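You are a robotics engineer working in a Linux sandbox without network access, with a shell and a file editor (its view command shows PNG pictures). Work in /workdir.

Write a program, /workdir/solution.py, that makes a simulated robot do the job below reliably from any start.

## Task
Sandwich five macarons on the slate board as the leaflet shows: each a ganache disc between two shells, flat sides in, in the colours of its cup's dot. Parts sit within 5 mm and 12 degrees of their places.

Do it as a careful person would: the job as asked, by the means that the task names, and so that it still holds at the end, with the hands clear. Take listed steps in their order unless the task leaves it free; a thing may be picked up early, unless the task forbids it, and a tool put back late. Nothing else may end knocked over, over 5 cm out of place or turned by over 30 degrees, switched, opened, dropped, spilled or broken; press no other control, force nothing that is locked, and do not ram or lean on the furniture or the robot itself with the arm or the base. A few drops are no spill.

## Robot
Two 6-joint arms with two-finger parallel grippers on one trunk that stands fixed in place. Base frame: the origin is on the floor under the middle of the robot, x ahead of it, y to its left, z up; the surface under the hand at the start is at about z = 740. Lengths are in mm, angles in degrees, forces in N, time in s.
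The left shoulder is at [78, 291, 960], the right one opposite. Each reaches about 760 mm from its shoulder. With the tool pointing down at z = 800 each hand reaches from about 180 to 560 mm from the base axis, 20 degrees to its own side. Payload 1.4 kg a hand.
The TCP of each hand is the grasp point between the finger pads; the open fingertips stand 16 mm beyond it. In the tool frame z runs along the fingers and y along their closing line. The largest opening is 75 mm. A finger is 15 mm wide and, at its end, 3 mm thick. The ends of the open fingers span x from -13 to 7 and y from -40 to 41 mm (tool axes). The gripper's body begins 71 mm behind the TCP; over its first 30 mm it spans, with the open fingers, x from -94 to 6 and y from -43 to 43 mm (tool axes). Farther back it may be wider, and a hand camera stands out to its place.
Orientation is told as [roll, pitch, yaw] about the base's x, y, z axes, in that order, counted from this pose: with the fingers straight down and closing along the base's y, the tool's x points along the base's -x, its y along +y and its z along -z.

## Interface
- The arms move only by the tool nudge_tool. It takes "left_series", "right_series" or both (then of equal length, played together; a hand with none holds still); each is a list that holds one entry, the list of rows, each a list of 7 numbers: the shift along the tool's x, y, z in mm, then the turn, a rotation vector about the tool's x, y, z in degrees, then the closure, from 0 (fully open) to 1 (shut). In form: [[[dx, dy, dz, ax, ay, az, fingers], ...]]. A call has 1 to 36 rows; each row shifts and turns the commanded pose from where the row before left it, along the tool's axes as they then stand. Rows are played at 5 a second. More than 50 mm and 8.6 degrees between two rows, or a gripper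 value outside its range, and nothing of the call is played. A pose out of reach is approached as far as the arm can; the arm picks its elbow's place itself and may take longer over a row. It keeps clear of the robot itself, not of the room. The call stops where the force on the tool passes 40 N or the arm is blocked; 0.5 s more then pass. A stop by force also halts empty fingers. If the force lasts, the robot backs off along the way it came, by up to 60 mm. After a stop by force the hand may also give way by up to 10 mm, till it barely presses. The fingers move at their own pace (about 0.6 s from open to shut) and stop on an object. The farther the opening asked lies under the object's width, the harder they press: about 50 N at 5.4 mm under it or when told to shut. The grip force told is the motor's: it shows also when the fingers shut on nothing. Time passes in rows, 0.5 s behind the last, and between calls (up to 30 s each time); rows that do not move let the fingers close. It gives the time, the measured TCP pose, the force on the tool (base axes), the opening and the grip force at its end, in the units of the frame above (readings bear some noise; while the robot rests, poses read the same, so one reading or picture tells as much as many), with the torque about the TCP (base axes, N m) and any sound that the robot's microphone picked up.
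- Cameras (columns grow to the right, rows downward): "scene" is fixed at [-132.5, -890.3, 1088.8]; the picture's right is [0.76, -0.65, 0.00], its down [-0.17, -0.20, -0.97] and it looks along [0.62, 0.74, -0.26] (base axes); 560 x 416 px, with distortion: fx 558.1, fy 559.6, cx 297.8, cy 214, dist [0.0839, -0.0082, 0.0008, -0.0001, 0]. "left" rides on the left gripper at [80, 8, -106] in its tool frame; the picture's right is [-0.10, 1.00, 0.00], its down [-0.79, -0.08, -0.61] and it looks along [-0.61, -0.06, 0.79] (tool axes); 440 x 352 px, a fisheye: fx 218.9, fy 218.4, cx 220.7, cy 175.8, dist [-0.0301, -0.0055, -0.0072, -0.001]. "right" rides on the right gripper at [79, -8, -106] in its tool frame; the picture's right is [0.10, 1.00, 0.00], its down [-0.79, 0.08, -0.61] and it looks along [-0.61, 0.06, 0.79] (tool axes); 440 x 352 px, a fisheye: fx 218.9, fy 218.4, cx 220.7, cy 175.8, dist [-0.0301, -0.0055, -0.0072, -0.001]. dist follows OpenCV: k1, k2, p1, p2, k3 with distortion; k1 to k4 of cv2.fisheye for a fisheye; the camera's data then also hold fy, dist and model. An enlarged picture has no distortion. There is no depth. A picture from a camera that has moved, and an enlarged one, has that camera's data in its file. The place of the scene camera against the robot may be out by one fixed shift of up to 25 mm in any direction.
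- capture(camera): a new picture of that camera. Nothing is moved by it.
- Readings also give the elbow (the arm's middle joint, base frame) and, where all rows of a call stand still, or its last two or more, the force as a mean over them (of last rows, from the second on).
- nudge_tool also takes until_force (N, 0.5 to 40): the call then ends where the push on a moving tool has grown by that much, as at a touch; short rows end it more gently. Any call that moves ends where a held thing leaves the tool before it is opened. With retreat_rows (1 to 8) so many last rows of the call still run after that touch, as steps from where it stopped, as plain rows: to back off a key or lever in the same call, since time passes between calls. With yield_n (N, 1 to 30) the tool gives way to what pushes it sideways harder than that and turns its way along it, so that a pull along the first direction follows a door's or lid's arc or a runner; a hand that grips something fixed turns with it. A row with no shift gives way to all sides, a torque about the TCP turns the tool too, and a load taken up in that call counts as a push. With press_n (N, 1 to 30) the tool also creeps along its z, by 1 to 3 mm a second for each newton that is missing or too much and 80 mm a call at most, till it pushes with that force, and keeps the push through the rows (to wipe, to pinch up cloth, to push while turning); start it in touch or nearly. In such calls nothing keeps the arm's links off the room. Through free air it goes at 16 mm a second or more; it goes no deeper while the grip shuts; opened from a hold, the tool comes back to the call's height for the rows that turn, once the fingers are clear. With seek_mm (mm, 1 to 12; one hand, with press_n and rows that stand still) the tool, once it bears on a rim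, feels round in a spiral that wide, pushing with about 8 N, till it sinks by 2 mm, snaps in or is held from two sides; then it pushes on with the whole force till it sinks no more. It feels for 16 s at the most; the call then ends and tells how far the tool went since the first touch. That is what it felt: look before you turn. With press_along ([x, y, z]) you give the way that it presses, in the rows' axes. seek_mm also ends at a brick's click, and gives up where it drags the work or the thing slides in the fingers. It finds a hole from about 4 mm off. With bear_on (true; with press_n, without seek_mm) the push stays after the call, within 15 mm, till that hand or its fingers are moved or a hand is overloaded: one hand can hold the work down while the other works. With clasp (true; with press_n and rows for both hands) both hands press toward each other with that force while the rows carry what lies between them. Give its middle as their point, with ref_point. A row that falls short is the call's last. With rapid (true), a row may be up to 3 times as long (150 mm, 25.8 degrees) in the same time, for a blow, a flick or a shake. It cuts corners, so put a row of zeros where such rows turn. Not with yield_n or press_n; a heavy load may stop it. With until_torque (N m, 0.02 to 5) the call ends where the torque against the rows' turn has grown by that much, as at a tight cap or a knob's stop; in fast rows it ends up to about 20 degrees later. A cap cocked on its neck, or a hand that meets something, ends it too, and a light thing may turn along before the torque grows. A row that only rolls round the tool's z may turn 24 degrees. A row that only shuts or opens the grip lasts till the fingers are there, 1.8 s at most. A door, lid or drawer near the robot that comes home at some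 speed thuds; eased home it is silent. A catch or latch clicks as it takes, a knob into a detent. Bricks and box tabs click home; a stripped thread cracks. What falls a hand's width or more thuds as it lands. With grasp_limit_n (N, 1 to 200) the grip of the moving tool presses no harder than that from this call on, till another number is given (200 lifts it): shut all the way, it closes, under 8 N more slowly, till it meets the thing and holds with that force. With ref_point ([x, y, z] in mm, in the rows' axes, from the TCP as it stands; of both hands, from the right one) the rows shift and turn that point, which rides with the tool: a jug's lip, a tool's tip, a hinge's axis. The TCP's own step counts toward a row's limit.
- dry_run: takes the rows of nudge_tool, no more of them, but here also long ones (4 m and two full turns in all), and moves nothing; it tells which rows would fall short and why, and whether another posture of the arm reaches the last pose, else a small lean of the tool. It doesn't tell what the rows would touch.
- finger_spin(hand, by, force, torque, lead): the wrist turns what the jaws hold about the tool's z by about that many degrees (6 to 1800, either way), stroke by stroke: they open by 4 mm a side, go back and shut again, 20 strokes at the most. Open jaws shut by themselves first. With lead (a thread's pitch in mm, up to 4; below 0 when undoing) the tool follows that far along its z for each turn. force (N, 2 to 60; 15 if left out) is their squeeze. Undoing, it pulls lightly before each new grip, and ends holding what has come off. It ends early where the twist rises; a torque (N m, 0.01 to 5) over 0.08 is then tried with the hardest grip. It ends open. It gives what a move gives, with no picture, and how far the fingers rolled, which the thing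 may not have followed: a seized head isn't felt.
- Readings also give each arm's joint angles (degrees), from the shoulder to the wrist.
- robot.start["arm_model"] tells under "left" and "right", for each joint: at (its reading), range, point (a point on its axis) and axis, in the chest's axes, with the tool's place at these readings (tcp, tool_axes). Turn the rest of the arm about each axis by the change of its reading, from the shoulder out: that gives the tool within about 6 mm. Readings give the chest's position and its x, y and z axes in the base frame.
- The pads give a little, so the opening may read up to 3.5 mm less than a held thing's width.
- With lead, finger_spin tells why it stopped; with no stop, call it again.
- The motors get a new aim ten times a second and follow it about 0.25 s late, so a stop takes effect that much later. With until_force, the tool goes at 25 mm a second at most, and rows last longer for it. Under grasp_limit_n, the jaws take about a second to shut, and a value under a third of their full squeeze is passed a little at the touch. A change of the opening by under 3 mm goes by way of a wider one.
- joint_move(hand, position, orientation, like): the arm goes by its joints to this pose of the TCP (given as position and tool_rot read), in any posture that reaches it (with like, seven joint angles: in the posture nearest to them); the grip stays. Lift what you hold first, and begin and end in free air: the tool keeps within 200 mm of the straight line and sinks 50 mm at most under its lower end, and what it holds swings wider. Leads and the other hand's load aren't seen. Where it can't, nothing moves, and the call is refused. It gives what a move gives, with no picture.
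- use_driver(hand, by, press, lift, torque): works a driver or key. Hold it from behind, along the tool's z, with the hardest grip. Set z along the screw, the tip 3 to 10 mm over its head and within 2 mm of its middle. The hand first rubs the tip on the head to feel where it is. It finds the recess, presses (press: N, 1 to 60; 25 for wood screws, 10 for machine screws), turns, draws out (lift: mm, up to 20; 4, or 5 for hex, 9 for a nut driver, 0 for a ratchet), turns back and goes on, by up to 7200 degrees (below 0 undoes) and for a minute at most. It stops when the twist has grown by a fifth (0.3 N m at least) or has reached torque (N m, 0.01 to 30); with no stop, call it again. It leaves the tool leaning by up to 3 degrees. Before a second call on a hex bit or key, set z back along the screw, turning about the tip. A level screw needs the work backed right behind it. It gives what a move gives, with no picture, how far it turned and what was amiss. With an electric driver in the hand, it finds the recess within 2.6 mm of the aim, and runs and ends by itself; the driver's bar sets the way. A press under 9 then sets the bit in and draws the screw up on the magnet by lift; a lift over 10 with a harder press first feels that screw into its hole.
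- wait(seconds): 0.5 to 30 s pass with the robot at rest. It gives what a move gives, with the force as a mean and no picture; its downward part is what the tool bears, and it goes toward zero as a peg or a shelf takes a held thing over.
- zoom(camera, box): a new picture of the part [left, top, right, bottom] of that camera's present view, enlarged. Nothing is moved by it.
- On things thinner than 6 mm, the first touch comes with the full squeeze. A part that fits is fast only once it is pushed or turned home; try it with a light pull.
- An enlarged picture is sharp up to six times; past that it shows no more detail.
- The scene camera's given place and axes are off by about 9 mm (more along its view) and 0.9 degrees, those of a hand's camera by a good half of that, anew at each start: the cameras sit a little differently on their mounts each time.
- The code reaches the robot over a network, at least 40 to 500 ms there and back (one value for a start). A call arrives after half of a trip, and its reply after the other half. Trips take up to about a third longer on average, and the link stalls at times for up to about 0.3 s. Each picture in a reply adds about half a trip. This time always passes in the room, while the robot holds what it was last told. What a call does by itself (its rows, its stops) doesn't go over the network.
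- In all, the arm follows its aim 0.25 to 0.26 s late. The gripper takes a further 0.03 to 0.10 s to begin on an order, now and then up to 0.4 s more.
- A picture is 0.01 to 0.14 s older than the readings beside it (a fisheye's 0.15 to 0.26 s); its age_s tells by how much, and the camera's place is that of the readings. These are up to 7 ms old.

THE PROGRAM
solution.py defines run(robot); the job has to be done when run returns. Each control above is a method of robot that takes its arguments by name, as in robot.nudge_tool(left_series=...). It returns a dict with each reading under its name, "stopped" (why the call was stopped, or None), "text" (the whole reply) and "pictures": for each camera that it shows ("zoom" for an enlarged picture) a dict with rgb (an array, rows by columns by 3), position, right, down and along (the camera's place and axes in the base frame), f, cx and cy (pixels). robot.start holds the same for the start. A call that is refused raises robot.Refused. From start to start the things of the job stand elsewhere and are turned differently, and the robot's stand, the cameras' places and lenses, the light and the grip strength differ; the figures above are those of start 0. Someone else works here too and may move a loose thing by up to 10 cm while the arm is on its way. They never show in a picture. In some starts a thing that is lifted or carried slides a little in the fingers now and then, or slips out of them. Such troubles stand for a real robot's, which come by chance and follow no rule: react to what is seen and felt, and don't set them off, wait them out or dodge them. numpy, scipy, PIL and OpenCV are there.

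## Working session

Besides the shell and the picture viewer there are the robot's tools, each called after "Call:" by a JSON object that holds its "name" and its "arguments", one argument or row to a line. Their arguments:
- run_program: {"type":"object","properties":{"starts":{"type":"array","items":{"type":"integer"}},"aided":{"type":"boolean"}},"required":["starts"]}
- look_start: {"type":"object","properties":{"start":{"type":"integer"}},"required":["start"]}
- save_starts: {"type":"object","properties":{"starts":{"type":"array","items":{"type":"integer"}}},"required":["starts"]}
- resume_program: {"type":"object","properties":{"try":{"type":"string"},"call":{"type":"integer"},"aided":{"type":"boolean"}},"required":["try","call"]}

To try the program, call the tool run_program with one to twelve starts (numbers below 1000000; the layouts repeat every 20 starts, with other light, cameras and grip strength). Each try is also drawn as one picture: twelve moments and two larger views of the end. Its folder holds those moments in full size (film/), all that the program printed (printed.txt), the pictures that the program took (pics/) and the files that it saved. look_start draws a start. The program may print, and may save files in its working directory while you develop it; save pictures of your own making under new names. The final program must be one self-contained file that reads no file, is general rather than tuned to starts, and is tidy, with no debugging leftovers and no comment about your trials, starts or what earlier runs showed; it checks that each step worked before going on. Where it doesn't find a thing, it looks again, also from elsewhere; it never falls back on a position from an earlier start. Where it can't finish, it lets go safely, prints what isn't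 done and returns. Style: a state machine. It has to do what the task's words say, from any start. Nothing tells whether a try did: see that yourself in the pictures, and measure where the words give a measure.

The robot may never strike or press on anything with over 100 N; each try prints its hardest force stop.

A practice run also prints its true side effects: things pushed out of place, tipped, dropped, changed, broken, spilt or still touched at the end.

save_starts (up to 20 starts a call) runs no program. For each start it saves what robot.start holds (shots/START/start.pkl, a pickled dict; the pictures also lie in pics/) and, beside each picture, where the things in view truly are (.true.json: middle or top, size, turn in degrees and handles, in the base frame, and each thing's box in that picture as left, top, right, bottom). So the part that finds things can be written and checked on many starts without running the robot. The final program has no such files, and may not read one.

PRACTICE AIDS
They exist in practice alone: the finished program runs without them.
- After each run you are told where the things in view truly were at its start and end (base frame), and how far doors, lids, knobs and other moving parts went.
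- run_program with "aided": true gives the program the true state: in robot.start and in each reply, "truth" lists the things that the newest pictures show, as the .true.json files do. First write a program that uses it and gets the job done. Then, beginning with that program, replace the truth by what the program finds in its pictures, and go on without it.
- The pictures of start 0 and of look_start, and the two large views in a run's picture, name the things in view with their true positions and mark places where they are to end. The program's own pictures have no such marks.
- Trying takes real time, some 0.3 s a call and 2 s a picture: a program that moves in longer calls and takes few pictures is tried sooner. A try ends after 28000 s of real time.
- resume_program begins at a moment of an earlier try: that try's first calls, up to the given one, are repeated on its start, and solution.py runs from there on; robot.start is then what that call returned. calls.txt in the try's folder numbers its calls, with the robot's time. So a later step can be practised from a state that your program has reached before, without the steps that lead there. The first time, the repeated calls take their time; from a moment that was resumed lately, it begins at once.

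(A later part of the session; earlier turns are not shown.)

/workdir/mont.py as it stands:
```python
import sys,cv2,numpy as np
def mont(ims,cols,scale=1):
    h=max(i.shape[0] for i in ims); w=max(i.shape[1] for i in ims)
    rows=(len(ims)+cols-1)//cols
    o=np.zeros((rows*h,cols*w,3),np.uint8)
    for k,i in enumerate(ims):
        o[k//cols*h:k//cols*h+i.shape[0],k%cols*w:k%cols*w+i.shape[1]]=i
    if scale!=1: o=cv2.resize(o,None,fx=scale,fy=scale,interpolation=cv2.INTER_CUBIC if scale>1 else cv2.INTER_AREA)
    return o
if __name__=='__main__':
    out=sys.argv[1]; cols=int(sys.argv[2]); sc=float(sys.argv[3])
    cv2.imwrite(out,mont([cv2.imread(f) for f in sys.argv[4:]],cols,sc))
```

```bash
cd /workdir && cat src/b_geom.py src/c_vision.py
```

```text
# ------------------------------------------------------------------ geometry

TOOL_DOWN = np.diag([-1.0, 1.0, -1.0])
JOINTS = [0, 1, 3, 4, 5, 6]


def norm(v):
    return float(np.linalg.norm(v))


def turn(rotvec):
    """Rotation matrix of a rotation vector in degrees (also of a stack of them)."""
    flat = Rotation.from_rotvec(np.reshape(rotvec, (-1, 3)), degrees=True).as_matrix()
    return flat.reshape(np.shape(rotvec) + (3,))


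def rotvec(matrix):
    return Rotation.from_matrix(matrix.reshape(-1, 3, 3)).as_rotvec(degrees=True).reshape(matrix.shape[:-1])


def attitude(yaw, pitch):
    """Tool axes with a level closing line and the fingers leaning forward by pitch."""
    return turn(np.multiply.outer(yaw, UP)) @ turn(np.multiply.outer(pitch, [0, -1, 0])) @ TOOL_DOWN


def bearing(v):
    return float(np.degrees(np.arctan2(v[1], v[0])))


def heading(yaw):
    angle = np.radians(yaw)
    return np.stack([np.cos(angle), np.sin(angle), np.zeros_like(angle)], -1)


def gap(a, b):
    """Distance as seen from above."""
    return norm(np.subtract(a[:2], b[:2]))


def box_distance(points, low, high):
    return np.linalg.norm(np.maximum(np.maximum(low - points, points - high), 0), axis=-1)


def line_distance(points, a, b):
    share = np.clip(np.sum((points - a) * (b - a), -1) / np.sum((b - a) ** 2, -1), 0, 1)
    return np.linalg.norm(points - a - share[..., None] * (b - a), axis=-1)


def at_height(p, z):
    return np.array([p[0], p[1], z], float)


def flip(matrix):
    """Transpose, for stacks too."""
    return np.swapaxes(matrix, -1, -2)


def apply(matrix, vector):
    """Matrix times vector, for stacks of either."""
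    return (matrix @ np.asarray(vector, float)[..., None])[..., 0]


class Chain:
    """Kinematics of one arm."""

    def __init__(self, model, chest):
        self.home = np.array(model['at'])[JOINTS]
        self.limits = np.array(model['range'])[JOINTS]
        self.points = np.array(model['point'])[JOINTS] + chest
        axes = np.array(model['axis'])[JOINTS]
        self.axes = axes / np.linalg.norm(axes, axis=1, keepdims=True)
        self.tcp = np.array(model['tcp']) + chest
        self.tool = Rotation.from_matrix(np.array(model['tool_axes']).T).as_matrix()
        self.shoulder = self.points[0]

    def forward(self, q):
        """TCP, tool axes, joint points and joint axes at the angles q (also at a stack of them)."""
        steps = turn(self.axes * (q - self.home)[..., None])
        rot, shift = np.broadcast_to(np.eye(3), q.shape[:-1] + (3, 3)), np.zeros(3)
        points, axes = [], []
        for j in range(6):
            points.append(rot @ self.points[j] + shift)
            axes.append(rot @ self.axes[j])
            rot = rot @ steps[..., j, :, :]
            shift = points[-1] - rot @ self.points[j]
        return rot @ self.tcp + shift, rot @ self.tool, np.stack(points, -2), np.stack(axes, -2)

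    def inverse(self, p, rot, margin=0.0):
        """Joint angles for a pose (also for a stack), and how far, about in mm, they fall short."""
        q = np.broadcast_to(self.home, p.shape[:-1] + (6,)).copy()
        low, high = self.limits[:, 0] + margin, self.limits[:, 1] - margin
        for _ in range(20):
            here, rot_here, points, axes = self.forward(q)
            miss = np.concatenate([p - here, 200 * np.radians(rotvec(rot @ flip(rot_here)))], -1)
            jac = np.concatenate([np.cross(axes, here[..., None, :] - points), 200 * axes], -1)
            step = np.degrees(np.linalg.solve(jac @ flip(jac) + 20 * np.eye(6), jac @ miss[..., None]))[..., 0]
            step *= np.minimum(1, 25 / (np.abs(step).max(-1, keepdims=True) + 1e-9))
            q, before = np.clip(q + step, low, high), q
            if np.abs(q - before).max() < 0.003:
                break
        return q, np.linalg.norm(miss, axis=-1)


# ------------------------------------------------------------------ pictures

class View:
    """A hand camera's picture, the arm's angles, and the camera's true pose as far as it is known."""

    def __init__(self, picture, q, opening, gains):
        self.rgb = np.minimum(picture['rgb'] * gains, 255).astype(np.float32)
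        self.focal = np.array([picture['f'], picture.get('fy', picture['f'])])
        self.middle = np.array([picture['cx'], picture['cy']]) - 0.5
        self.fisheye = picture['dist'] if picture.get('model') == 'fisheye' else None
        self.q, self.opening = q, opening
        self.drift = np.zeros(6)
        self.pos = self.rot = None
        self.gripper = self.cover = None
        self.sightings = []

    def _stretch(self, angle):
        k, a2 = self.fisheye, np.minimum(angle ** 2, 1.7)
        return 1 + a2 * (k[0] + a2 * (k[1] + a2 * (k[2] + a2 * k[3])))

    def pixels(self, points):
        local = (np.asarray(points, float) - self.pos) @ self.rot
        if self.fisheye is None:
            flat = local[..., :2] / np.maximum(local[..., 2:], 0.05 * np.linalg.norm(local, axis=-1, keepdims=True))
            return flat * self.focal + self.middle
        radius = np.maximum(np.linalg.norm(local[..., :2], axis=-1, keepdims=True), 1e-9)
        angle = np.arctan2(radius, local[..., 2:])
        return local[..., :2] / radius * angle * self._stretch(angle) * self.focal + self.middle

    def rays(self, pixels):
        flat = (np.asarray(pixels, float) - self.middle) / self.focal
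        radius = np.maximum(np.linalg.norm(flat, axis=-1, keepdims=True), 1e-9)
        angle = np.arctan(radius)
        if self.fisheye is not None:
            for _ in range(8):
                angle = radius / self._stretch(angle)
        return np.concatenate([flat / radius * np.sin(angle), np.cos(angle)], -1) @ self.rot.T

    def on_plane(self, pixels, z):
        rays = self.rays(pixels)
        return self.pos + rays * (z - self.pos[2]) / np.minimum(rays[..., 2:], -0.02)

    def colours(self, pixels):
        grid = np.asarray(pixels, np.float32).reshape(-1, pixels.shape[-2], 2)
        return cv2.remap(self.rgb, grid, None, cv2.INTER_LINEAR).reshape(pixels.shape[:-1] + (3,))

    def pixels_per_mm(self, point):
        return self.focal[0] / norm(point - self.pos)

    def _fill(self, points, level, margin):
        hull = cv2.convexHull(np.round(self.pixels(points)).astype(np.int32))
        cv2.fillConvexPoly(self.cover, hull, level)
        cv2.polylines(self.cover, [hull], True, level, max(1, int(2 * margin * self.pixels_per_mm(points.mean(0)))))

    def level(self, centre):
        """Of two things that overlap in the picture, the one with the higher level hides the other."""
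        return float(centre[2] - 0.01 * gap(centre, self.pos))

    def block_out(self, things=()):
        """Note what the gripper and these (kind, centre) things hide."""
        self.cover = np.zeros(self.rgb.shape[:2], np.float32)
        for kind, centre in sorted(things, key=lambda thing: self.level(thing[1])):
            self._fill(SHAPES[kind] + centre, self.level(centre), 1.0)
        for corners in self.gripper:
            self._fill(corners, 1e4, 1.0)
        if self.fisheye is not None:
            rows, columns = np.indices(self.cover.shape)
            self.cover[np.hypot(columns - self.middle[0], rows - self.middle[1]) > 0.97 * self.focal[0]] = 1e4

    def shows(self, pixels, level=1e3):
        """Which pixels lie in the picture with nothing of a higher level in front."""
        size = np.array(self.cover.shape[::-1])
        index = np.clip(np.round(pixels), 0, size - 1).astype(int)
        inside = ((pixels > 1) & (pixels < size - 2)).all(-1)
        return inside & (self.cover[index[..., 1], index[..., 0]] < level + 0.2)

    def ring(self, centre, radius, count=24):
        """Pixels of a level circle."""
        angles = np.linspace(0, 2 * np.pi, count, endpoint=False)
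        return self.pixels(centre + radius * np.c_[np.cos(angles), np.sin(angles), np.zeros(count)])

    def colour_around(self, centre, radius, level=1e3):
        """Median colour on a level circle, or None where too little of it shows."""
        pixels = self.ring(centre, radius)
        seen = self.shows(pixels, level)
        return np.median(self.colours(pixels)[seen], 0) if seen.mean() > 0.3 else None


def white_balance(rgb):
    """Gains that take away a camera's colour cast, judged by the brightest of the pale pixels in a picture."""
    pixels = rgb.reshape(-1, 3) + 1.0
    pale = pixels[(pixels.max(1) < 250) & (pixels.min(1) > 0.6 * pixels.max(1))]
    bright = pale[pale.sum(1) >= np.percentile(pale.sum(1), 90)]
    gains = PAPER_WHITE / np.median(bright / bright[:, 1:2], 0)
    return gains / gains.min()


def chroma(rgb):
    return (rgb + 4) / np.sum(rgb + 4, axis=-1, keepdims=True)


def unlikeness(rgb, name):
    """How far a colour lies from a named one, whatever the exposure; under 1 is a fair match."""
    gains = np.geomspace(0.5, 1.9, 30)
    shades = np.minimum(np.outer(gains, COLOURS[name]), 255)
    return float(np.min(np.linalg.norm(chroma(shades) - chroma(rgb), axis=1) / 0.05
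                        + np.abs(np.log(shades.sum(1) / (rgb.sum() + 1))) / 0.3 + np.log(gains) ** 2 / 0.6))


def name_each(colours, names):
    """Give every list of colour readings its own name, so that they fit best together."""
    names = list(names)
    _, picks = linear_sum_assignment([[np.mean([unlikeness(rgb, name) for rgb in readings]) for name in names]
                                      for readings in colours])
    return [names[i] for i in picks]


def akin(rgb, other):
    """Whether two colours may be the same one under another exposure."""
    a, b = chroma(rgb) - 1 / 3, chroma(other) - 1 / 3
    return norm(a - b) < 0.03 + 0.65 * max(norm(a), norm(b))


@dataclass
class Blob:
    """A round patch: a disc of any kind, a cup's dot or a cup's rim."""
    sort: str
    centre: np.ndarray
    width: float
    colour: np.ndarray
    flaw: float


def find_blobs(view, slack=0.15):
    """The round patches in a picture whose sizes are right within this share."""
    smooth = cv2.GaussianBlur(view.rgb, (0, 0), 0.7)
    hue, saturation, value = cv2.split(cv2.cvtColor(smooth / 255, cv2.COLOR_RGB2HSV))
    masks = [((hue - low) % 360 < high - low) & (saturation > least) & (value > 0.1)
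             for (low, high), leasts in HUE_BANDS for least in leasts]
    masks += [(smooth.min(2) > level) & (saturation < 0.3) for level in WHITE_LEVELS]
    blobs = [_as_blob(view, contour, slack) for mask in masks
             for contour in cv2.findContours(mask.astype(np.uint8), cv2.RETR_LIST, cv2.CHAIN_APPROX_NONE)[0]]
    kept = []
    for blob in sorted(filter(None, blobs), key=lambda b: b.flaw):
        if all(gap(blob.centre, other.centre) > 0.5 * other.width for other in kept):
            kept.append(blob)
    return kept


def _as_blob(view, contour, slack):
    area = -cv2.contourArea(contour, True)      # holes run the other way round
    if area < 40 or area < 0.88 * cv2.contourArea(cv2.convexHull(contour)):
        return None
    pixels, z = contour[:, 0].astype(float), USUAL_Z['disc']
    points = view.on_plane(pixels, z)
    centre = points.mean(0)
    slope = gap(centre, view.pos) / (view.pos[2] - z)
    if slope > 3 or view.shows(pixels, view.level(centre + 4 * UP)).mean() < 0.85:
        return None
    along = heading(bearing(centre - view.pos))
    frame = np.array([along, np.cross(UP, along)])
    local = (points - centre) @ frame.T
    length, width = np.ptp(local, axis=0) + 0.7 / view.pixels_per_mm(centre)
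    fill = cv2.contourArea(local.astype(np.float32)) / (np.pi / 4 * np.prod(np.ptp(local, axis=0)) + 1e-6)
    if not (15 < width < 70 and 0.88 < fill < 1.12 and 1 - slack < length / width < 1 + slack + 0.22 * slope):
        return None
    centre = centre + (local.max(0) + local.min(0)) / 2 @ frame
    core, colour, ground = (view.colour_around(centre, share * width) for share in (0.08, 0.4, 0.62))
    sort = None if core is None or colour is None or ground is None else _sort_of(core, colour, ground, width)
    if sort is None or abs(np.log(width / DIAMETER[sort])) > slack + 0.04:
        return None
    centre = view.on_plane(view.pixels(centre), USUAL_Z[sort])
    return Blob(sort, centre, width, colour, abs(fill - 1) + abs(np.log(width / DIAMETER[sort])))


def _sort_of(core, colour, ground, width):
    white = colour.min() > 0.76 * colour.max()
    stands_out = ground.sum() < 0.88 * colour.sum()
    if white and core.sum() < 0.55 * colour.sum() and width > 33:
        return 'rim'
    if norm(np.log((core + 20) / (colour + 20))) < 0.3 and width > 29:
        return 'disc' if stands_out or colour.min() < 0.9 * colour.max() else None
    return 'dot' if stands_out else None


@dataclass
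class Sighting:
    """A thing's middle as measured in one picture: in the camera's frame, with its weights."""
    local: np.ndarray
    weights: np.ndarray
    share: float = 1.0          # of the whole outline, the part that fitted
    agreement: float = 1.0      # of the visible outline, the part that fitted
    colour: np.ndarray = None
    mark: object = None         # what was seen,
    spot: np.ndarray = None     # and which point of it (x and y in its own frame, z as it is)

    def centre(self, view):
        return view.pos + view.rot @ self.local

    def centre_at(self, view, z):
        """The middle, if it lies at height z, and by how many spreads its size disagrees with that."""
        centre = self.centre(view)
        rise = np.linalg.solve(self.weights.T @ self.weights, view.rot[2])
        spread = rise @ view.rot[2] + 0.8 ** 2
        return centre + view.rot @ rise * (z - centre[2]) / spread, (centre[2] - z) / np.sqrt(spread)


def rough_sighting(view, blob, mark):
    """A blob as a sighting of a mark; its size tells its distance."""
    ray = blob.centre - view.pos
    sight, distance = ray / norm(ray), norm(view.on_plane(view.pixels(blob.centre), USUAL_Z['disc']) - view.pos)
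    along = np.outer(sight, sight)
    weights = (np.eye(3) - along) / (1 + 1 / view.pixels_per_mm(blob.centre)) + along / (0.05 * distance)
    return Sighting(sight * distance * DIAMETER[blob.sort] / blob.width @ view.rot, weights @ view.rot,
                    mark=mark, spot=USUAL_Z[blob.sort] * UP)


def outline(view, shape, centre, count=56):
    """Points spaced round a shape as it is seen: their offsets from its middle, pixels and outward normals."""
    pixels = view.pixels(shape + centre)
    hull = cv2.convexHull(pixels.astype(np.float32), returnPoints=False)[:, 0]
    hull = np.r_[hull, hull[0]]
    run = np.r_[0, np.cumsum(np.linalg.norm(np.diff(pixels[hull], axis=0), axis=1))]
    stops = np.linspace(0, run[-1], count, endpoint=False)
    offsets = np.array([np.interp(stops, run, column) for column in shape[hull].T]).T
    pixels = view.pixels(offsets + centre)
    tangents = np.roll(pixels, -1, 0) - np.roll(pixels, 1, 0)
    normals = tangents[:, ::-1] * [1, -1] / (np.linalg.norm(tangents, axis=1, keepdims=True) + 1e-9)
    return offsets, pixels, normals * np.sign(np.sum(normals * (pixels - pixels.mean(0))))


def find_edges(view, pixels, normals, reach, colour, kind):
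    """Where along each normal the thing ends (in pixels), whether that is clear, and whether its hue runs on.

    A coloured part ends where its hue ends, so that shade and shadow don't count.  Without a colour,
    or where the hue runs on into the part below, the steepest fall into the dark is taken."""
    steps = np.arange(-reach - 2, reach + 2.01, 0.5)
    strip = view.colours(pixels[:, None] + normals[:, None] * steps[:, None])
    change = np.pad(strip[:, 2:] - strip[:, :-2], ((0, 0), (1, 1), (0, 0)))
    index, rows = np.arange(len(steps)), np.arange(len(pixels))
    strength, runs_on = -change.sum(2) / np.sqrt(3), np.zeros(len(pixels), bool)
    end = np.argmax(strength / (strip.sum(2) + 10) ** 2, 1) - 1.5
    if colour is not None:
        hue_end = np.argmin(np.cumsum(_foreignness(strip, colour, kind) - 0.5, 1), 1) + 0.5
        runs_on = hue_end > len(steps) - 2
        end = np.where(runs_on, end, hue_end)
        strength = np.where(runs_on[:, None], strength, np.linalg.norm(change, axis=2))
    peak = np.argmax(strength * (np.abs(index - end[:, None]) <= 3), 1)
    top = strength[rows, peak]
    weights = np.maximum(strength - 0.5 * top[:, None], 0) * (np.abs(index - peak[:, None]) <= 3)
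    clear = (top > np.where(runs_on, 8, 4)) & (peak > 2) & (peak < len(steps) - 3)
    return (weights * steps).sum(1) / np.maximum(weights.sum(1), 1e-6), clear, runs_on


def _foreignness(strip, colour, kind):
    """0 where a colour may be the part's own, lit or shaded; 1 where it is not.  Strips run outward."""
    own, tints = chroma(colour) - 0.333, chroma(strip) - 0.333
    light = strip.sum(2)
    ratio = light / np.clip(light[:, :4].mean(1, keepdims=True), 0.75 * colour.sum(), 1.6 * colour.sum())
    if kind == 'ganache' and colour.min() > (0.72 if colour.mean() > 90 else 0.8) * colour.max():
        darkest = 0.8 if colour.min() < 245 else 0.95
        return np.clip(np.maximum(np.linalg.norm(tints - own, axis=2) / 0.07, 0.5 + (darkest - ratio) / 0.3), 0, 1)
    darkest = 0.0 if kind == 'upper' else 0.68
    along = tints @ own / norm(own)
    across = np.linalg.norm(tints - along[..., None] * own / norm(own), axis=2)
    paler = (1 - along / norm(own)) / 0.75
    other_hue = across / (0.035 + 0.45 * np.maximum(along, 0))
    return np.clip(np.max([paler, other_hue, (ratio - 1.15) / 0.5, 0.5 + (darkest - ratio) / 0.4], 0), 0, 1)


def fit_outline(view, kind, guess, reach=4.0, slant=0.01):
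    """Fit a shape's outline to the picture's edges, from a guess at most reach mm off; it may tilt by about slant.

    On the near side an edge may be the top's brink or the bottom of the flank, whichever it is closer to."""
    centre, tilt, level = np.array(guess, float), np.zeros(3), view.level(guess)
    scale = view.pixels_per_mm(centre)
    if (centre - view.pos) @ view.rot[:, 2] < 40 or scale * DIAMETER[kind] < 11:
        return None
    colour = None
    if kind in LAYERS:
        colour = view.colour_around(centre + UP * HALF_HEIGHT[kind] * 0.8, 11, level)
        if colour is None:
            return None
    tolerance = 0.35 + (0.3 if kind in LAYERS else 0.1) * scale
    for span, leeway in ((reach, 0.1), (reach / 2, 0.5), (1.2, 8)):
        face, whole = (shapes[kind] @ turn(tilt).T for shapes in (FACES, SHAPES))
        offsets, pixels, normals = outline(view, face, centre)
        flank = np.subtract(*[(view.pixels(shape + centre) @ normals.T).max(0) for shape in (whole, face)])
        shifts, clear, runs_on = find_edges(view, pixels + normals * flank[:, None] / 2, normals,
                                            max(2.5, span * scale) + flank.max() / 2, colour, kind)
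        shifts += flank / 2
        seen = np.all([view.shows(pixels + normals * step[:, None], level)
                       for step in (0 * flank - 2, flank / 2, flank + 2)], 0)
        use = seen & clear & ~(runs_on & (span == reach))
        if use.sum() < 12:
            return None
        nudged = [offsets + axis for axis in np.eye(3)] + [offsets @ turn(axis).T for axis in np.eye(3)[:2]]
        jac = ((view.pixels(np.array(nudged) + centre) - pixels) * normals).sum(2).T
        step = np.zeros(5)
        for width in tolerance * np.array([8, 4, 3, 2, 1.5, 1, 1, 1]):
            edges = shifts - flank * (shifts - jac @ step > flank / 2)
            weights = use / (1 + ((edges - jac @ step) / width) ** 2) ** 2
            weights /= 1 + (flank / width / 2) ** 2 * (width > tolerance)
            normal = jac.T @ (jac * weights[:, None])
            prior = np.diag(width / np.array([8, 8, leeway, slant, slant])) ** 2
            step = np.linalg.solve(normal + prior, jac.T @ (weights * edges))
        centre, tilt = centre + step[:3], tilt + [*step[3:], 0]
    fitted = use & (np.abs(edges - jac @ step) < 2 * tolerance)
    distance = norm(centre - view.pos)
    sight = (centre - view.pos) / distance
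    size_error = (0.12 + 0.25 / scale) / (DIAMETER[kind] / 2)
    spread = (np.linalg.inv((normal + prior * [0, 0, 0, 1, 1]) / (1.5 * tolerance) ** 2 + np.eye(5) / 50 ** 2)[:3, :3]
              + np.eye(3) * (0.1 + 0.2 / scale) ** 2 + np.outer(sight, sight) * (size_error * distance) ** 2)
    weights = np.linalg.cholesky(np.linalg.inv(spread)).T @ view.rot
    agreement = fitted.sum() / max(np.sum(fitted | seen & ~runs_on), 1)
    return Sighting((centre - view.pos) @ view.rot, weights, fitted.mean(), agreement, colour)


def flatness(view, centre, colour):
    """Up to 1 for a shell that lies flat side up, down to -1 for one dome up; 0 where the view doesn't tell.

    The flat side's brink is ruffled, so the far edge is rough; a dome hides that brink and looks smooth."""
    scale, steepness = view.pixels_per_mm(centre), (view.pos - centre)[2] / norm(view.pos - centre)
    angles = np.linspace(-70, 70, 141)
    outward = heading(bearing(centre - view.pos) + angles)
    brink = centre + 3 * UP + 19.7 * outward
    pixels = view.pixels(brink)
    normals = view.pixels(brink + outward) - pixels
    stretch = np.linalg.norm(normals, axis=1)
    normals /= stretch[:, None]
    shifts, clear, runs_on = find_edges(view, pixels, normals, 3.5 * scale, colour, 'upper')
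    clear &= ~runs_on & view.shows(pixels + 2 * normals, view.level(centre + 3 * UP))
    if clear.mean() < 0.7 or not 0.45 < steepness < 0.95:
        return 0.0
    radii = (shifts / stretch)[clear]
    ruffle = radii - np.polyval(np.polyfit(angles[clear], radii, 4), angles[clear])
    ruffle = np.convolve(ruffle, np.ones(5) / 5, 'valid')
    roughness = np.percentile(np.abs(ruffle), 70) + 1e-3
    grain = 0.02 + 0.06 / (scale * steepness)
    ruffled = np.hypot(grain, 0.17)
    verdict = np.log(roughness ** 2 / (grain * ruffled)) / np.log(ruffled / grain)
    return float(np.clip(verdict, -1, 1) * np.clip(scale - 0.7, 0, 1))


def find_ledges(view, centre, reach):
    """Points on a tray's raised edge within reach of a place: a straight line beyond which it stays darker."""
    angles, across, along = np.arange(0, 360, 5.0), np.arange(20, reach + 8, 1.0), np.arange(-30, 31, 3.0)
    points = (at_height(centre, LEDGE_Z) + heading(angles)[:, None, None] * across[:, None, None]
              + heading(angles + 90)[:, None, None] * along[:, None])
    pixels = view.pixels(points)
    light = np.where(view.shows(pixels, level=0), np.log(view.colours(pixels).mean(-1) + 10), np.nan)
    falls = (light - np.max([np.roll(light, -k, 1) for k in range(2, 9)], 0))[:, :-8] > 0.35
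    return points[:, :-8][falls & (falls.sum(-1, keepdims=True) >= 9)]


def find_fingertips(views, mount_pos, mount_rot):
    """The fingertips' middle in the camera's frame, from close-ups of the open fingers on a light ground."""
    step = 0.2
    xs, ys = np.arange(-22, 32, step), np.arange(-62, 62, step)
    plane = np.stack(np.broadcast_arrays(xs[:, None], ys, FINGERTIP[2]), -1)
    local = (plane - mount_pos) @ mount_rot
    light = np.max([view.colours(view.pixels(view.pos + local @ view.rot.T)).mean(2) for view in views], 0)
    finger, ground = np.percentile(light[:20], 8), np.median(light)
    if ground < 1.8 * finger:
        return None
    dark = cv2.morphologyEx((light < (finger + ground) / 2).astype(np.uint8), cv2.MORPH_OPEN, np.ones((5, 5)))
    labels = cv2.connectedComponents(dark)[1]
    corners = []
    for side in (-1, 1):
        rooted = labels[0][(labels[0] > 0) & (side * ys > 15)]
        if not len(rooted):
            return None
        mask = labels == np.bincount(rooted).argmax()
        apex = np.nonzero(mask.any(1))[0].max()
        rows = mask[max(apex - int(7 / step), 0):max(apex - int(2 / step), 1)]
        if rows.sum(1).max() * step > 14:
            return None
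        corners.append([xs[apex], side * (np.median([np.min(side * ys[row]) for row in rows]) - step / 2)])
    (x_a, y_a), (x_b, y_b) = corners
    scale = views[0].opening / (y_b - y_a)
    if abs(x_a - x_b) > 2.5 or not 0.85 < scale < 1.15:
        return None
    return scale * (np.array([[(x_a + x_b) / 2, (y_a + y_b) / 2, FINGERTIP[2]]]) - mount_pos) @ mount_rot
```

```bash
cd /workdir && cat src/f_scene.py; cat harness.py x_fault.py
```

```text
# --------------------------------------------------------------------- scene

@dataclass(eq=False)
class Cup:
    """A cup, the colours that its dot asks for, and the parts in it from the bottom up."""
    offset: float
    shell: str
    ganache: str
    stack: list = field(default_factory=list)

    def colour_of(self, kind):
        return self.ganache if kind == 'ganache' else self.shell


@dataclass(eq=False)
class Part:
    kind: str
    cup: Cup
    centre: np.ndarray = None
    mark: Mark = None       # while it lies loose
    flat: float = 0.0       # from -1, seen dome up, to 1, seen flat side up
    colour: np.ndarray = None       # as last seen from close by

    @property
    def name(self):
        return self.cup.colour_of(self.kind)

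    @property
    def placed(self):
        return self in self.cup.stack

    def __str__(self):
        return f'{self.name} ' + ('ganache' if self.kind == 'ganache' else f'{self.kind} shell')

    def put_at(self, centre):
        self.centre, self.mark = centre, Mark(at_height(centre, 0))

    def note_side(self, view):
        """Weigh what this picture tells of a shell's upper side against what was thought of it."""
        if self.kind != 'ganache':
            self.flat = float(np.clip(0.4 * self.flat + flatness(view, self.centre, self.colour), -1, 1))

    def swap_with(self, other):
        self.centre, other.centre = other.centre, self.centre
        self.mark, other.mark = other.mark, self.mark
        self.flat, other.flat = 0.0, self.flat


def on_mark(mark, spot):
    """A spot of a mark's own frame in the base frame."""
    return mark.centre + spot @ turn(mark.yaw * UP).T


def off_mark(mark, point):
    """A point of the base frame in a mark's own frame."""
    return (point - mark.centre) @ turn(mark.yaw * UP)


def board_spot(sort, offset):
    """A rim's or a dot's place in the board's frame, whose x axis runs through the cups."""
    return np.array([offset, -DOT_OFFSET if sort == 'dot' else 0.0, USUAL_Z[sort]])


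def overlay(pairs, tolerance, allowed=lambda shift, yaw: 0.0):
    """The level motion that takes the most first points of these pairs onto their second points.

    Gives it as a mark, with the indexes of the pairs that it fits.  allowed rates the motions."""
    if len(pairs) < 2:
        return None, []
    a, b = (np.array([complex(*pair[k][:2]) for pair in pairs]) for k in (0, 1))
    i, j = np.triu_indices(len(pairs), 1)
    usable = (np.abs(a[i] - a[j]) > 30) & (np.abs(np.abs(a[i] - a[j]) - np.abs(b[i] - b[j])) < tolerance)
    i, j = i[usable], j[usable]
    spin = np.exp(1j * np.angle((b[i] - b[j]) / (a[i] - a[j])))
    moved = (a - (a[i] + a[j])[:, None] / 2) * spin[:, None] + (b[i] + b[j])[:, None] / 2
    votes = np.maximum(1 - (np.abs(moved - b) / tolerance) ** 2, 0).sum(1)
    votes = votes + allowed(np.abs(moved - a).mean(1), np.degrees(np.angle(spin)))
    if not len(votes) or votes.max() < 1:
        return None, []
    fits = np.nonzero(np.abs(moved[votes.argmax()] - b) < tolerance)[0]
    a, b = a[fits], b[fits]
    spin = np.exp(1j * np.angle(np.sum((b - b.mean()) * np.conj(a - a.mean()))))
    shift = b.mean() - a.mean() * spin
    return Mark(np.array([shift.real, shift.imag, 0.0]), float(np.degrees(np.angle(spin)))), fits


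def gather(views, slack):
    """Sort the blobs of these views into things: a mark for each, with its (view, blob) finds."""
    things = {}
    for view in views:
        blobs = find_blobs(view, slack)
        pairs = [(blob, mark) for blob in blobs for mark, ((_, first), *_) in things.items()
                 if blob.sort == first.sort and akin(blob.colour, first.colour)
                 and gap(blob.centre, mark.centre) < 300 * slack]
        motion, _ = overlay([(blob.centre, mark.centre) for blob, mark in pairs], 60 * slack,
                            lambda shift, yaw: -shift / 40 - np.abs(yaw) / 8)
        view.sightings = []
        for blob in blobs:
            place = at_height(blob.centre if motion is None else on_mark(motion, blob.centre), 0)
            near = [mark for other, mark in pairs if other is blob and gap(place, mark.centre) < 70 * slack]
            mark = min(near, key=lambda m: gap(place, m.centre), default=Mark(place))
            things.setdefault(mark, []).append((view, blob))
            view.sightings.append(rough_sighting(view, blob, mark))
    return things


def find_leaflet(views):
    """The middle of the leaflet's lower edge and the way its back faces: a light sheet's width on the dark table."""
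    step = 3.0
    xs, ys = np.arange(200, 800, step), np.arange(-700, 350, step)
    plane = np.stack(np.broadcast_arrays(xs, ys[:, None], TABLE_Z), -1)
    layers = []
    for view in views:
        pixels = view.pixels(plane)
        dark = 0.3 * np.percentile(view.rgb, 97)
        layers.append((np.log(np.maximum(view.colours(pixels).mean(2), dark)).astype(np.float32),
                       np.pad(view.shows(pixels)[4:-4, 4:-4], 4).astype(np.float32)))
    width = int(2 * LEAFLET_HALF_WIDTH / step)
    best, middle = (0.45, None), np.array([len(xs), len(ys)]) / 2
    for yaw in range(-36, 37, 2):
        warp = cv2.getRotationMatrix2D(middle, yaw, 1)
        rise, seen = 0, 0.05
        for layer in layers:
            light, shown = (cv2.warpAffine(image, warp, (len(xs), len(ys))) for image in layer)
            both = cv2.erode(shown, np.ones((1, 9)), borderValue=0) > 0.99
            change = cv2.blur(np.roll(light, -2, 1) - np.roll(light, 2, 1), (3, 1))
            rise, seen = rise + np.clip(change / 0.6, 0, 1) * both, seen + both
        edge = (rise / seen).astype(np.float32)
        ends = cv2.blur(edge, (1, 12))
        score = cv2.blur(edge, (1, width), borderType=cv2.BORDER_CONSTANT)
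        score -= 0.4 * sum(np.roll(ends, way * (width // 2 + 8), 0) for way in (1, -1))
        row, column = np.unravel_index(score.argmax(), score.shape)
        if score[row, column] > best[0]:
            x, y = cv2.invertAffineTransform(warp) @ [column, row, 1] * step + [xs[0], ys[0]]
            best = score[row, column], Mark(np.array([x, y, 0.0]), float(yaw))
            second = score[:, np.abs(np.arange(len(xs)) - column) > 10].max()  #dbg
    dbg('leaflet', best[1] and ('%.2f %.2f' % (best[0], second), best[1].centre, best[1].yaw))  #dbg
    return best[1]


def is_sound(sighting, view, guess, reach, least_share):
    """Whether an outline fit really found a thing of the right size near the guess."""
    if sighting is None or sighting.share < least_share or sighting.agreement < LEAST_AGREEMENT:
        return False
    centre, surprise = sighting.centre_at(view, guess[2])
    return gap(centre, guess) < 1.6 * reach and abs(surprise) < 5


def looks_like(rgb, name, margin=1.0):
    """Whether no other colour of its sort fits better by more than this margin."""
    rivals = SHELL_COLOURS if name in SHELL_COLOURS else GANACHE_COLOURS
    return unlikeness(rgb, name) < margin + min(2.5, *(unlikeness(rgb, rival) for rival in rivals))


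def fit_part(view, kind, guess, reach):
    """Fit a part's outline as level, unless it fits clearly better when tilted."""
    level = fit_outline(view, kind, guess, reach)
    if level is None or level.agreement > 0.85:
        return level
    tilted = fit_outline(view, kind, guess, reach, slant=6)
    return tilted if tilted and tilted.agreement > level.agreement + 0.1 else level


def sight_part(view, part, reach):
    """The part's sighting near its known place, if its size and colour are right."""
    sighting = fit_part(view, part.kind, part.centre, reach)
    sound = is_sound(sighting, view, part.centre, reach, 0.45) and looks_like(sighting.colour, part.name, 2.6)
    return sighting if sound else None


class Disc:
    """What some pictures tell of a loose disc that has no name yet."""

    def __init__(self, mark, finds):
        finds = sorted(finds, key=lambda find: -find[0].pixels_per_mm(find[1].centre))
        self.view, blob = finds[0]
        self.pixel = self.view.pixels(at_height(mark.centre, USUAL_Z['disc']))
        self.colours = [blob.colour for _, blob in finds[:5]]
        ground = self.view.colour_around(blob.centre, 0.75 * blob.width)
        self.on_dark = ground is not None and ground.mean() < 0.55 * np.percentile(self.view.rgb, 97)
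        self.flat = float(np.clip(sum(self._flatness(*find) for find in finds), -1, 1))

    @staticmethod
    def _flatness(view, blob):
        sighting = fit_outline(view, 'lower', blob.centre, 6)
        if not is_sound(sighting, view, blob.centre, 6, 0.45):
            return 0.0
        return flatness(view, sighting.centre_at(view, blob.centre[2])[0], sighting.colour)

    def centre_at(self, z):
        return self.view.on_plane(self.pixel, z)

    def doubt(self, part, may_have_moved):
        """How much speaks against this being that part.  Glare pales some colours, so the best one counts most."""
        unlike = [unlikeness(colour, part.name) for colour in self.colours]
        way = 0 if part.centre is None else gap(self.centre_at(part.centre[2]), part.centre)
        if way > 20 and not may_have_moved:
            return MOST_DOUBT
        return ((np.mean(unlike) + min(unlike)) / 2 + max(-FLAT_UP[part.kind] * self.flat, 0) * may_have_moved
                + 1 / len(unlike) + min(way / 150, 1))


class Scene:
    """What is known of the leaflet, the board and the parts."""

    def __init__(self):
        self.leaflet = self.board = self.board_mark = None
        self.cups, self.parts = [], []
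        self.free_spots = []
        self.ledges = np.zeros((0, 3))      # points on the trays' edges, where these run close to a part

    def place_of(self, part):
        return on_mark(self.board, np.array([part.cup.offset, 0.0, STACK_Z[part.kind]]))

    def slate_distance(self, points):
        return box_distance(off_mark(self.board, points), *SLATE)

    def ledge_distance(self, points):
        return np.linalg.norm((points[..., None, :] - self.ledges)[..., :2], axis=-1).min(-1, initial=np.inf)

    def note_ledges(self, view, part):
        """Remember a tray's edge that may be in the fingers' way; gives whether it is nearer than was known."""
        known = self.ledge_distance(part.centre)
        if part.centre[2] < SLATE_Z:
            reach = (DIAMETER[part.kind] + OPEN_BY) / 2 + LEDGE_ROOM
            self.ledges = np.vstack([self.ledges, find_ledges(view, part.centre, reach)])
        return self.ledge_distance(part.centre) < known - 3

    def known_parts(self):
        return [part for part in self.parts if part.centre is not None]

    def twin_of(self, part):
        """The other shell of this one's colour, if it lies loose."""
        twins = (other for other in self.parts if other.name == part.name and other is not part and other.mark)
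        return next(twins, None)

    def look_alike(self, part):
        """Another loose part of this kind whose colour fits clearly better what was seen in this one's place."""
        best = min((other for other in self.parts if other.mark and other.kind == part.kind),
                   key=lambda other: unlikeness(part.colour, other.name) - 0.7 * (other is part))
        return None if best is part else best

    def is_upside_down(self, part):
        """Whether a shell may lie the wrong side up for its layer; while its twin isn't known, a doubt is enough."""
        twin, wanted = self.twin_of(part), FLAT_UP[part.kind]
        return wanted * part.flat < (0.5 + 0.6 * min(wanted * twin.flat, 0) if twin else -SIDE_CLEAR)

    def blocks_a_cup(self, part):
        return part.centre is not None and any(gap(part.centre, self.place_of(other)) < 46 for other in self.parts)

    def block_out(self, view, but=()):
        view.block_out([(part.kind, part.centre) for part in self.known_parts() if part not in but])

    def _on_table(self, things):
        """Leave out what only seems to lie there: the leaflet's print and the neighbours' things."""
        def plausible(mark):
            behind, aside, _ = off_mark(self.leaflet, mark.centre)
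            return abs(aside) < 560 and (behind < 0 or abs(aside) > LEAFLET_HALF_WIDTH)
        return {mark: finds for mark, finds in things.items() if plausible(mark)}

    def read_board(self, things, views):
        """Find the board for the first time, by both its rims and its dots, and read the dots."""
        pairs = [(board_spot(finds[0][1].sort, offset), mark.centre) for offset in CUP_OFFSETS
                 for mark, finds in self._on_table(things).items() if finds[0][1].sort != 'disc']
        board, fits = overlay(pairs, 8)
        spots = {tuple(pairs[i][0]) for i in fits}
        rims = sum(z == RIM_Z for _, _, z in spots)
        if min(rims, len(spots) - rims) < 3 or np.ptp([x for x, _, _ in spots]) < np.ptp(CUP_OFFSETS):
            return False
        rings, cores = [], []
        for offset in CUP_OFFSETS:
            dot = on_mark(board, board_spot('dot', offset))
            readings = []
            for view in sorted(views, key=lambda v: -v.pixels_per_mm(dot)):
                sighting = fit_outline(view, 'dot', dot, 6)
                if len(readings) < 4 and is_sound(sighting, view, dot, 6, 0.7):
                    readings.append([view.colour_around(sighting.centre(view), radius) for radius in (9.5, 2)])
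            readings = [reading for reading in readings if all(colour is not None for colour in reading)]
            if not readings:
                return False
            rings.append([ring for ring, _ in readings])
            cores.append([core for _, core in readings])
        self.cups = [Cup(*cup) for cup in zip(CUP_OFFSETS, name_each(rings, SHELL_COLOURS),
                                              name_each(cores, GANACHE_COLOURS))]
        self.parts = [Part(kind, cup) for kind in LAYERS for cup in self.cups]
        self.board, self.board_mark = board, Mark(board.centre, board.yaw)
        return True

    def find_board(self, view):
        """Look for the board anew, by its rims, its dots and what is stacked on it."""
        view.block_out()
        pairs, coloured = [], []
        for blob in find_blobs(view, 0.2):
            for cup in self.cups:
                if blob.sort == 'disc' and cup.stack and looks_like(blob.colour, cup.stack[-1].name):
                    top = view.on_plane(view.pixels(blob.centre), cup.stack[-1].centre[2])
                    pairs.append((board_spot('rim', cup.offset), top))
                elif blob.sort == 'rim' or blob.sort == 'dot' and looks_like(blob.colour, cup.shell):
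                    pairs.append((board_spot(blob.sort, cup.offset), blob.centre))
                else:
                    continue
                coloured.append(blob.sort != 'rim')
        board, fits = overlay(pairs, 7)
        if len(fits) < 3 or not any(coloured[i] for i in fits):
            return False
        if max(gap(on_mark(board, pairs[i][0]), on_mark(self.board, pairs[i][0])) for i in fits) > 5:
            self._shift_board(board)
            self.board_mark = Mark(board.centre, board.yaw)
        return True

    def _shift_board(self, board):
        for part in self.parts:
            if part.placed:
                part.centre = on_mark(board, off_mark(self.board, part.centre))
        self.board = board

    def support_under(self, disc, part):
        """The height of what a loose disc lies on: another part, the slate, a light tray or the dark table."""
        for other in sorted(self.known_parts(), key=lambda other: -other.centre[2]):
            z = other.centre[2] + HALF_HEIGHT[other.kind]
            if other is not part and gap(disc.centre_at(z + 5), other.centre) < 20:
                return z
        if self.slate_distance(disc.centre_at(SLATE_Z + 5) - 6 * UP) == 0:
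            return SLATE_Z
        return TABLE_Z if disc.on_dark else TRAY_Z

    def find_parts(self, things, wanted):
        """Tell which of these things the wanted parts are; gives those that were found."""
        discs = [Disc(mark, finds) for mark, finds in self._on_table(things).items() if finds[0][1].sort == 'disc']
        parts = wanted + [part for part in self.known_parts() if part not in wanted]
        costs = np.reshape([disc.doubt(part, part in wanted) for part in parts for disc in discs], (len(parts), -1))
        if discs and not self.known_parts():
            costs = costs + self._straying(parts, discs, costs)
        found = []
        for row, column in zip(*linear_sum_assignment(np.minimum(costs, MOST_DOUBT))):
            part, disc = parts[row], discs[column]
            if part in wanted: dbg('  find', part, disc.centre_at(749), '%.2f %.2f' % (costs[row, column], disc.flat))  #dbg
            if part in wanted and costs[row, column] < MOST_DOUBT:
                support = TRAY_Z if part.centre is None else self.support_under(disc, part)
                part.put_at(disc.centre_at(support + HALF_HEIGHT[part.kind]))
                part.flat, part.colour = disc.flat, disc.colours[0]
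                found.append(part)
        return found

    @staticmethod
    def _straying(parts, discs, costs):
        """Further doubt for each part and disc: the shells lie together on one tray, the ganache on another."""
        places = np.array([disc.centre_at(USUAL_Z['disc']) for disc in discs])
        likeliest, fillings = places[costs.argmin(1)], np.array([part.kind == 'ganache' for part in parts])
        middles = np.array([np.median(likeliest[fillings == filling], 0) for filling in fillings])
        return np.clip((np.linalg.norm(places - middles[:, None], axis=-1) - TRAY_REACH) / 60, 0, 2)

    def find_strays(self, view, seen, wanted):
        """Look in a wide picture for this part, and for the others that aren't where they were."""
        view.block_out()
        strays = [part for part in self.known_parts() if part is wanted or part.mark and part not in seen
                  and view.pixels_per_mm(part.centre) > 0.7 and view.shows(view.ring(part.centre, 24)).all()]
        return wanted in self.find_parts(gather([copy(view)], 0.18), strays)

    def sight(self, view, reach):
        """Measure the board and the parts in a picture, where they are expected."""
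        self.block_out(view)
        found = [(sight_part(view, part, reach), part.mark, part.centre[2] * UP)
                 for part in self.parts if part.mark is not None]
        found += [(sight_part(view, top, reach), self.board_mark, off_mark(self.board, top.centre))
                  for cup in self.cups for top in cup.stack[-1:]]
        for cup, sort in itertools.product(self.cups, ('dot', 'rim')):
            spot = board_spot(sort, cup.offset)
            sighting = fit_outline(view, sort, on_mark(self.board, spot), reach)
            if is_sound(sighting, view, on_mark(self.board, spot), reach, 0.3):
                found.append((sighting, self.board_mark, spot))
        view.sightings = [replace(sighting, mark=mark, spot=spot) for sighting, mark, spot in found if sighting]

    def lies_right(self, view, part):
        """Whether this picture shows a part in its place."""
        sighting, place = sight_part(view, part, 5), self.place_of(part)
        dbg('  below', sighting and sighting.centre_at(view, place[2])[0] - place, true_offset(part))  #dbg
        return sighting is not None and gap(sighting.centre_at(view, place[2])[0], place) < ALLOWED

    def adopt_marks(self):
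        self.board = Mark(self.board_mark.centre, self.board_mark.yaw)
        for part in self.parts:
            if part.mark is not None:
                part.centre = at_height(part.mark.centre, part.centre[2])

    def observe(self, hand, view):
        """Learn from a picture taken at work; gives the loose parts that it confirms, and whether the board too."""
        self.sight(view, 5)
        hand.model.learn(view)
        places = [(sighting, sighting.centre_at(view, sighting.spot[2])[0]) for sighting in view.sightings]
        seen = []
        for part, (sighting, centre) in itertools.product(self.parts, places):
            if sighting.mark is part.mark:
                seen.append(part)
                if view.pixels_per_mm(centre) > 1.2:
                    part.centre, part.colour = centre, sighting.colour
                    if gap(centre, part.mark.centre) > 2.5:
                        part.put_at(centre)
        dbg('  obs', ['%s %.1f' % (p.name[:3] + p.kind[0], p.flat) for p in seen], len(places), 'drift', view.drift[3:], 'z', np.array([s.centre(view)[2] - s.spot[2] for s, _ in places]))  #dbg
        return seen, self._confirm_board(view, [(s.spot, centre) for s, centre in places if s.mark is self.board_mark])

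    def _confirm_board(self, view, pairs):
        """Fit the board to pairs of a spot on it and where that was seen."""
        board, fits = overlay(pairs, 2.5)
        if len(fits) < 2 or not self._colours_agree(view, board):
            return False
        misses = np.array([pairs[i][1] - on_mark(self.board_mark, pairs[i][0]) for i in fits])
        dbg('  board', len(fits), 'of', len(pairs), misses.mean(0), misses.std(0))  #dbg
        if np.linalg.norm(misses, axis=1).max() < 3:
            board = Mark(self.board_mark.centre + misses.mean(0) * [1, 1, 0], self.board_mark.yaw)
        elif len(fits) > 2:
            self.board_mark = Mark(board.centre, board.yaw)
        else:
            return False
        self._shift_board(board)
        return True

    def _colours_agree(self, view, board):
        """Guards against taking one cup for its neighbour."""
        colours = [(view.colour_around(on_mark(board, board_spot('dot', cup.offset)), 9.5, SLATE_Z), cup.shell)
                   for cup in self.cups]
        votes = [looks_like(colour, name) for colour, name in colours if colour is not None]
        return 2 * sum(votes) >= len(votes)


# ---- development harness
import pickle as _pickle, time as _time, traceback as _tb
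np.set_printoptions(suppress=True, linewidth=200, precision=1)
_LOG = open('log.txt', 'w'); _REC = []
def dbg(*a):
    print(*a, file=_LOG); _LOG.flush()
class Recorder:
    def __init__(s, robot):
        s.robot, s.start, s.Refused = robot, robot.start, robot.Refused
        s.f = open('rec.pkl', 'wb'); _pickle.dump(('start', {}, robot.start), s.f); s.n = 0
    def __getattr__(s, name):
        def call(**kw):
            r = getattr(s.robot, name)(**kw); s.n += 1
            _pickle.dump((name, kw, r), s.f); s.f.flush()
            if r.get('pictures'):
                dbg(' pic', s.n, name, kw.get('camera'))
                TRUTH[:] = r.get('truth') or []
            return r
        return call
TRUTH = []
def true_offset(part):
    B = [t for t in TRUTH if 'slate' in t['name']]
    if not B: return ''
    place = on_mark(Mark(at_height(B[0]['centre'], 0), B[0]['yaw']), np.array([part.cup.offset, 13.5, STACK_Z[part.kind]]))
    T = sorted((t for t in TRUTH if t['name'].startswith(part.name)), key=lambda t: norm(t['centre'] - place))
    return 'TRUE', T and (T[0]['centre'] - place, T[0]['tilt'])
_run = run
def run(robot):
    t0 = _time.time(); c0 = _time.process_time()
    try:
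        _run(Recorder(robot))
    except Exception:
        dbg(_tb.format_exc()); print(_tb.format_exc()[-600:])
    dbg('real', _time.time() - t0, 'cpu', _time.process_time() - c0, 'ended', _time.ctime())


# ---- fault injection (development only)
_carry = Job.carry
def _faulty_carry(self):
    if not hasattr(self, 'rng'):
        self.rng = np.random.default_rng(int(abs(self.robot.start['left_position'][0] * 1e3 + self.robot.start['right_position'][1] * 10)))
        self.carries = 0
        self.drops = set(self.rng.choice(np.arange(2, 20), 5, replace=False))
        a = self.rng.uniform(0, 360)
        b = Mark(self.scene.board.centre + self.rng.uniform(25, 70) * heading(a), self.scene.board.yaw + self.rng.uniform(-15, 15))
        dbg('  FAULT board', b.centre - self.scene.board.centre, b.yaw - self.scene.board.yaw)
        self.scene.board, self.scene.board_mark = b, Mark(b.centre, b.yaw)
    self.carries += 1
    if self.carries in self.drops:
        self.rise()
        self.yaw = self.planner.best_yaw(self.hand, self.part, self.goal(), self.transfer.pitch)
        route = self.yaw is not None and self.planner.route(self.hand, self.release_stance(0).at(HOVER_Z), self.part)
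        if route:
            a, b = ([self.hand.stance()] + route)[-2:]
            f = max(1 - self.rng.uniform(0, 150) / max(gap(a.tip, b.tip), 1), 0)
            self.hand.move(route[:-1] + [Stance(a.tip + f * (b.tip - a.tip), a.yaw + f * (b.yaw - a.yaw), b.pitch)])
            self.hand.grip(48); self.hand.grip(0)
            dbg('  FAULT drop', self.part, self.hand.pose()[0], 'from goal', gap(self.hand.pose()[0], self.goal()))
            return self.lost_part()
    return _carry(self)
Job.carry = _faulty_carry
```

```bash
cd /workdir && cat pf.py lib.py | head -80; ls runs/028_start132/pics | sed -n 1,400p | awk 'NR>150 && NR<190' | tr '\n' ' '; python3 pf.py 028_132 203 209 2
```

```text
# montage of the saved pictures of a run: run from to [cols]
import sys,glob,os,cv2,numpy as np
run,a,b=sys.argv[1].replace('_','_start'),int(sys.argv[2]),int(sys.argv[3]); cols=int(sys.argv[4]) if len(sys.argv)>4 else 3
ims=[]; w=1320//cols
for f in sorted(glob.glob(f'runs/{run}/pics/*.png')):
    n=int(os.path.basename(f).split('_')[0])
    if a<=n<=b:
        im=cv2.resize(cv2.imread(f),(w,int(w*.8)),interpolation=cv2.INTER_AREA); cv2.putText(im,os.path.basename(f),(3,14),0,.45,(0,255,255),1); ims.append(im)
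while len(ims)%cols: ims.append(0*ims[0])
cv2.imwrite('v/a.png',np.vstack([np.hstack(ims[i:i+cols]) for i in range(0,len(ims),cols)]))
import pickle,glob,sys,json,time
exec(''.join(open(f).read() for f in sorted(glob.glob('/workdir/src/*.py'))))
from mont import mont
np.set_printoptions(suppress=True,linewidth=200,precision=2)
def raw_view(pic,side,R=None,p=None,opening=75.):
    v=View(pic,None,opening,1); Rc=Rotation.from_matrix(np.array([pic['right'],pic['down'],pic['along']]).T).as_matrix()
    v.rot=Rc if R is None else R; v.pos=np.array(pic['position']) if p is None else p
    s=1 if side=='left' else -1
    Rm=Rotation.from_matrix(np.array([[-0.098*s,0.995,0],[-0.787,-0.078*s,-0.612],[-0.609,-0.06*s,0.791]]).T).as_matrix()
    Rt=v.rot@Rm.T; pt=v.pos-Rt@CAMERA_MOUNT[side]; v.Rm=Rm
    v.gripper=[pt+((c+[0,opening/2,0])*[1,sg,1])@Rt.T for c in FINGER_ENDS for sg in(1,-1)]+[pt+GRIPPER_BODY@Rt.T]
    v.block_out(); return v
def dbg(*a):
    if VERBOSE: print(*a)
VERBOSE=False
TRUTH=[]
def records(run):
    f=open(f'/workdir/runs/{run}/rec.pkl','rb'); o=[]
    while True:
        try: o.append(pickle.load(f))
        except EOFError: return o
class Stub:
    class Refused(Exception): pass
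    def __init__(s,start): s.start=start
def start_of(n): return pickle.load(open(f'/workdir/shots/{n}/start.pkl','rb'))
def true_offset(p): return ''
class Replay:
    class Refused(Exception): pass
    def __init__(s,R): s.R=R; s.start=R[0][2]; s.n=0
    def __getattr__(s,name):
        def call(**kw):
            s.n+=1; assert s.R[s.n][0]==name,(s.n,name,s.R[s.n][0]); return s.R[s.n][2]
        return call
import os
def load_pic(f):
    d=json.load(open(f[:-4]+'.json')); d={k:(np.array(v) if isinstance(v,list) else v) for k,v in d.items()}
    d['rgb']=cv2.imread(f)[...,::-1].copy(); return d
class PicReplay:
    """replays only the pictures of a run; moves report nothing new"""
    class Refused(Exception): pass
    def __init__(s,run,start):
        s.start=start; s.files=[f for f in sorted(glob.glob(f'/workdir/runs/{run}/pics/*.png')) if not os.path.basename(f).startswith('000')]; s.n=0
    def nudge_tool(s,**kw): return {**{k:v for k,v in s.start.items() if k!='pictures'},'stopped':None}
    def _next(s,key):
        f=s.files[s.n]; s.n+=1; assert f.endswith(key+'.png'),(f,key); return {'pictures':{key:load_pic(f)}}
    def capture(s,camera): return s._next(camera)
    def zoom(s,camera,box): return s._next('zoom')
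235_right.json 235_right.png 237_right.json 237_right.png 239_right.json 239_right.png 242_right.json 242_right.png 244_right.json 244_right.png 246_right.json 246_right.png 248_right.json 248_right.png 250_right.json 250_right.png 252_right.json 252_right.png 255_right.json 255_right.png 257_right.json 257_right.png 260_left.json 260_left.png 264_zoom.json 264_zoom.png 266_zoom.json 266_zoom.png 273_zoom.json 273_zoom.png 275_zoom.json 275_zoom.png 278_zoom.json 278_zoom.png 282_zoom.json 282_zoom.png 284_zoom.json 284_zoom.png 286_zoom.json 
```

View /workdir/v/a.png

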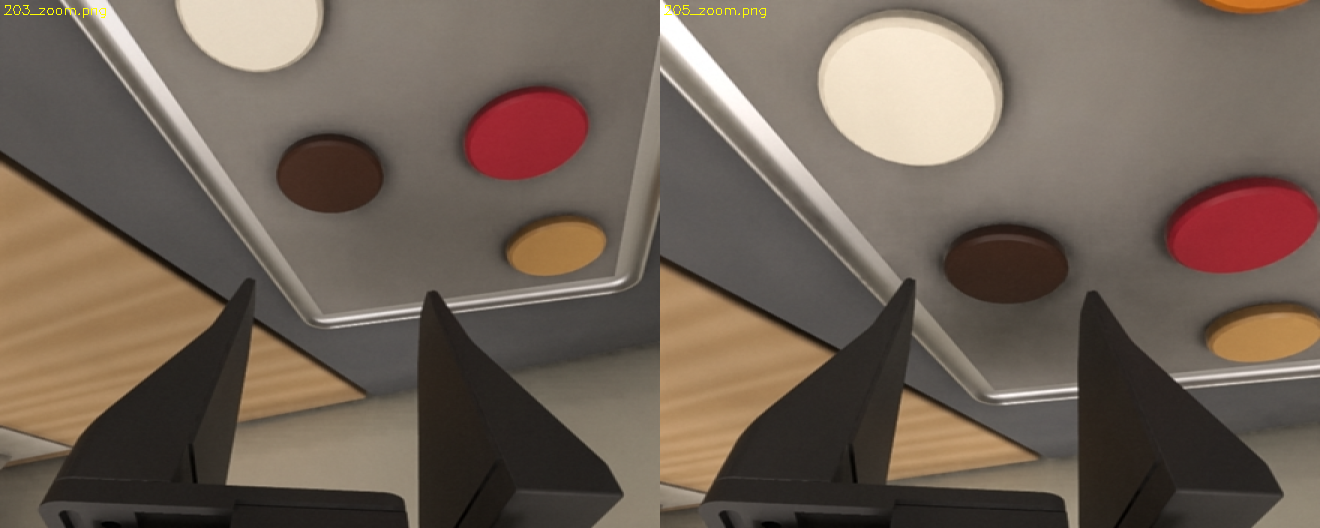

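```bash
cd /workdir && python3 pf.py 028_132 228 239 3; ls runs/028_start132/pics | grep png | sed -n 70,90p | tr '\n' ' '
```

```text
213_zoom.png 218_zoom.png 221_zoom.png 223_zoom.png 225_zoom.png 227_zoom.png 235_right.png 237_right.png 239_right.png 242_right.png 244_right.png 246_right.png 248_right.png 250_right.png 252_right.png 255_right.png 257_right.png 260_left.png 264_zoom.png 266_zoom.png 273_zoom.png 
```

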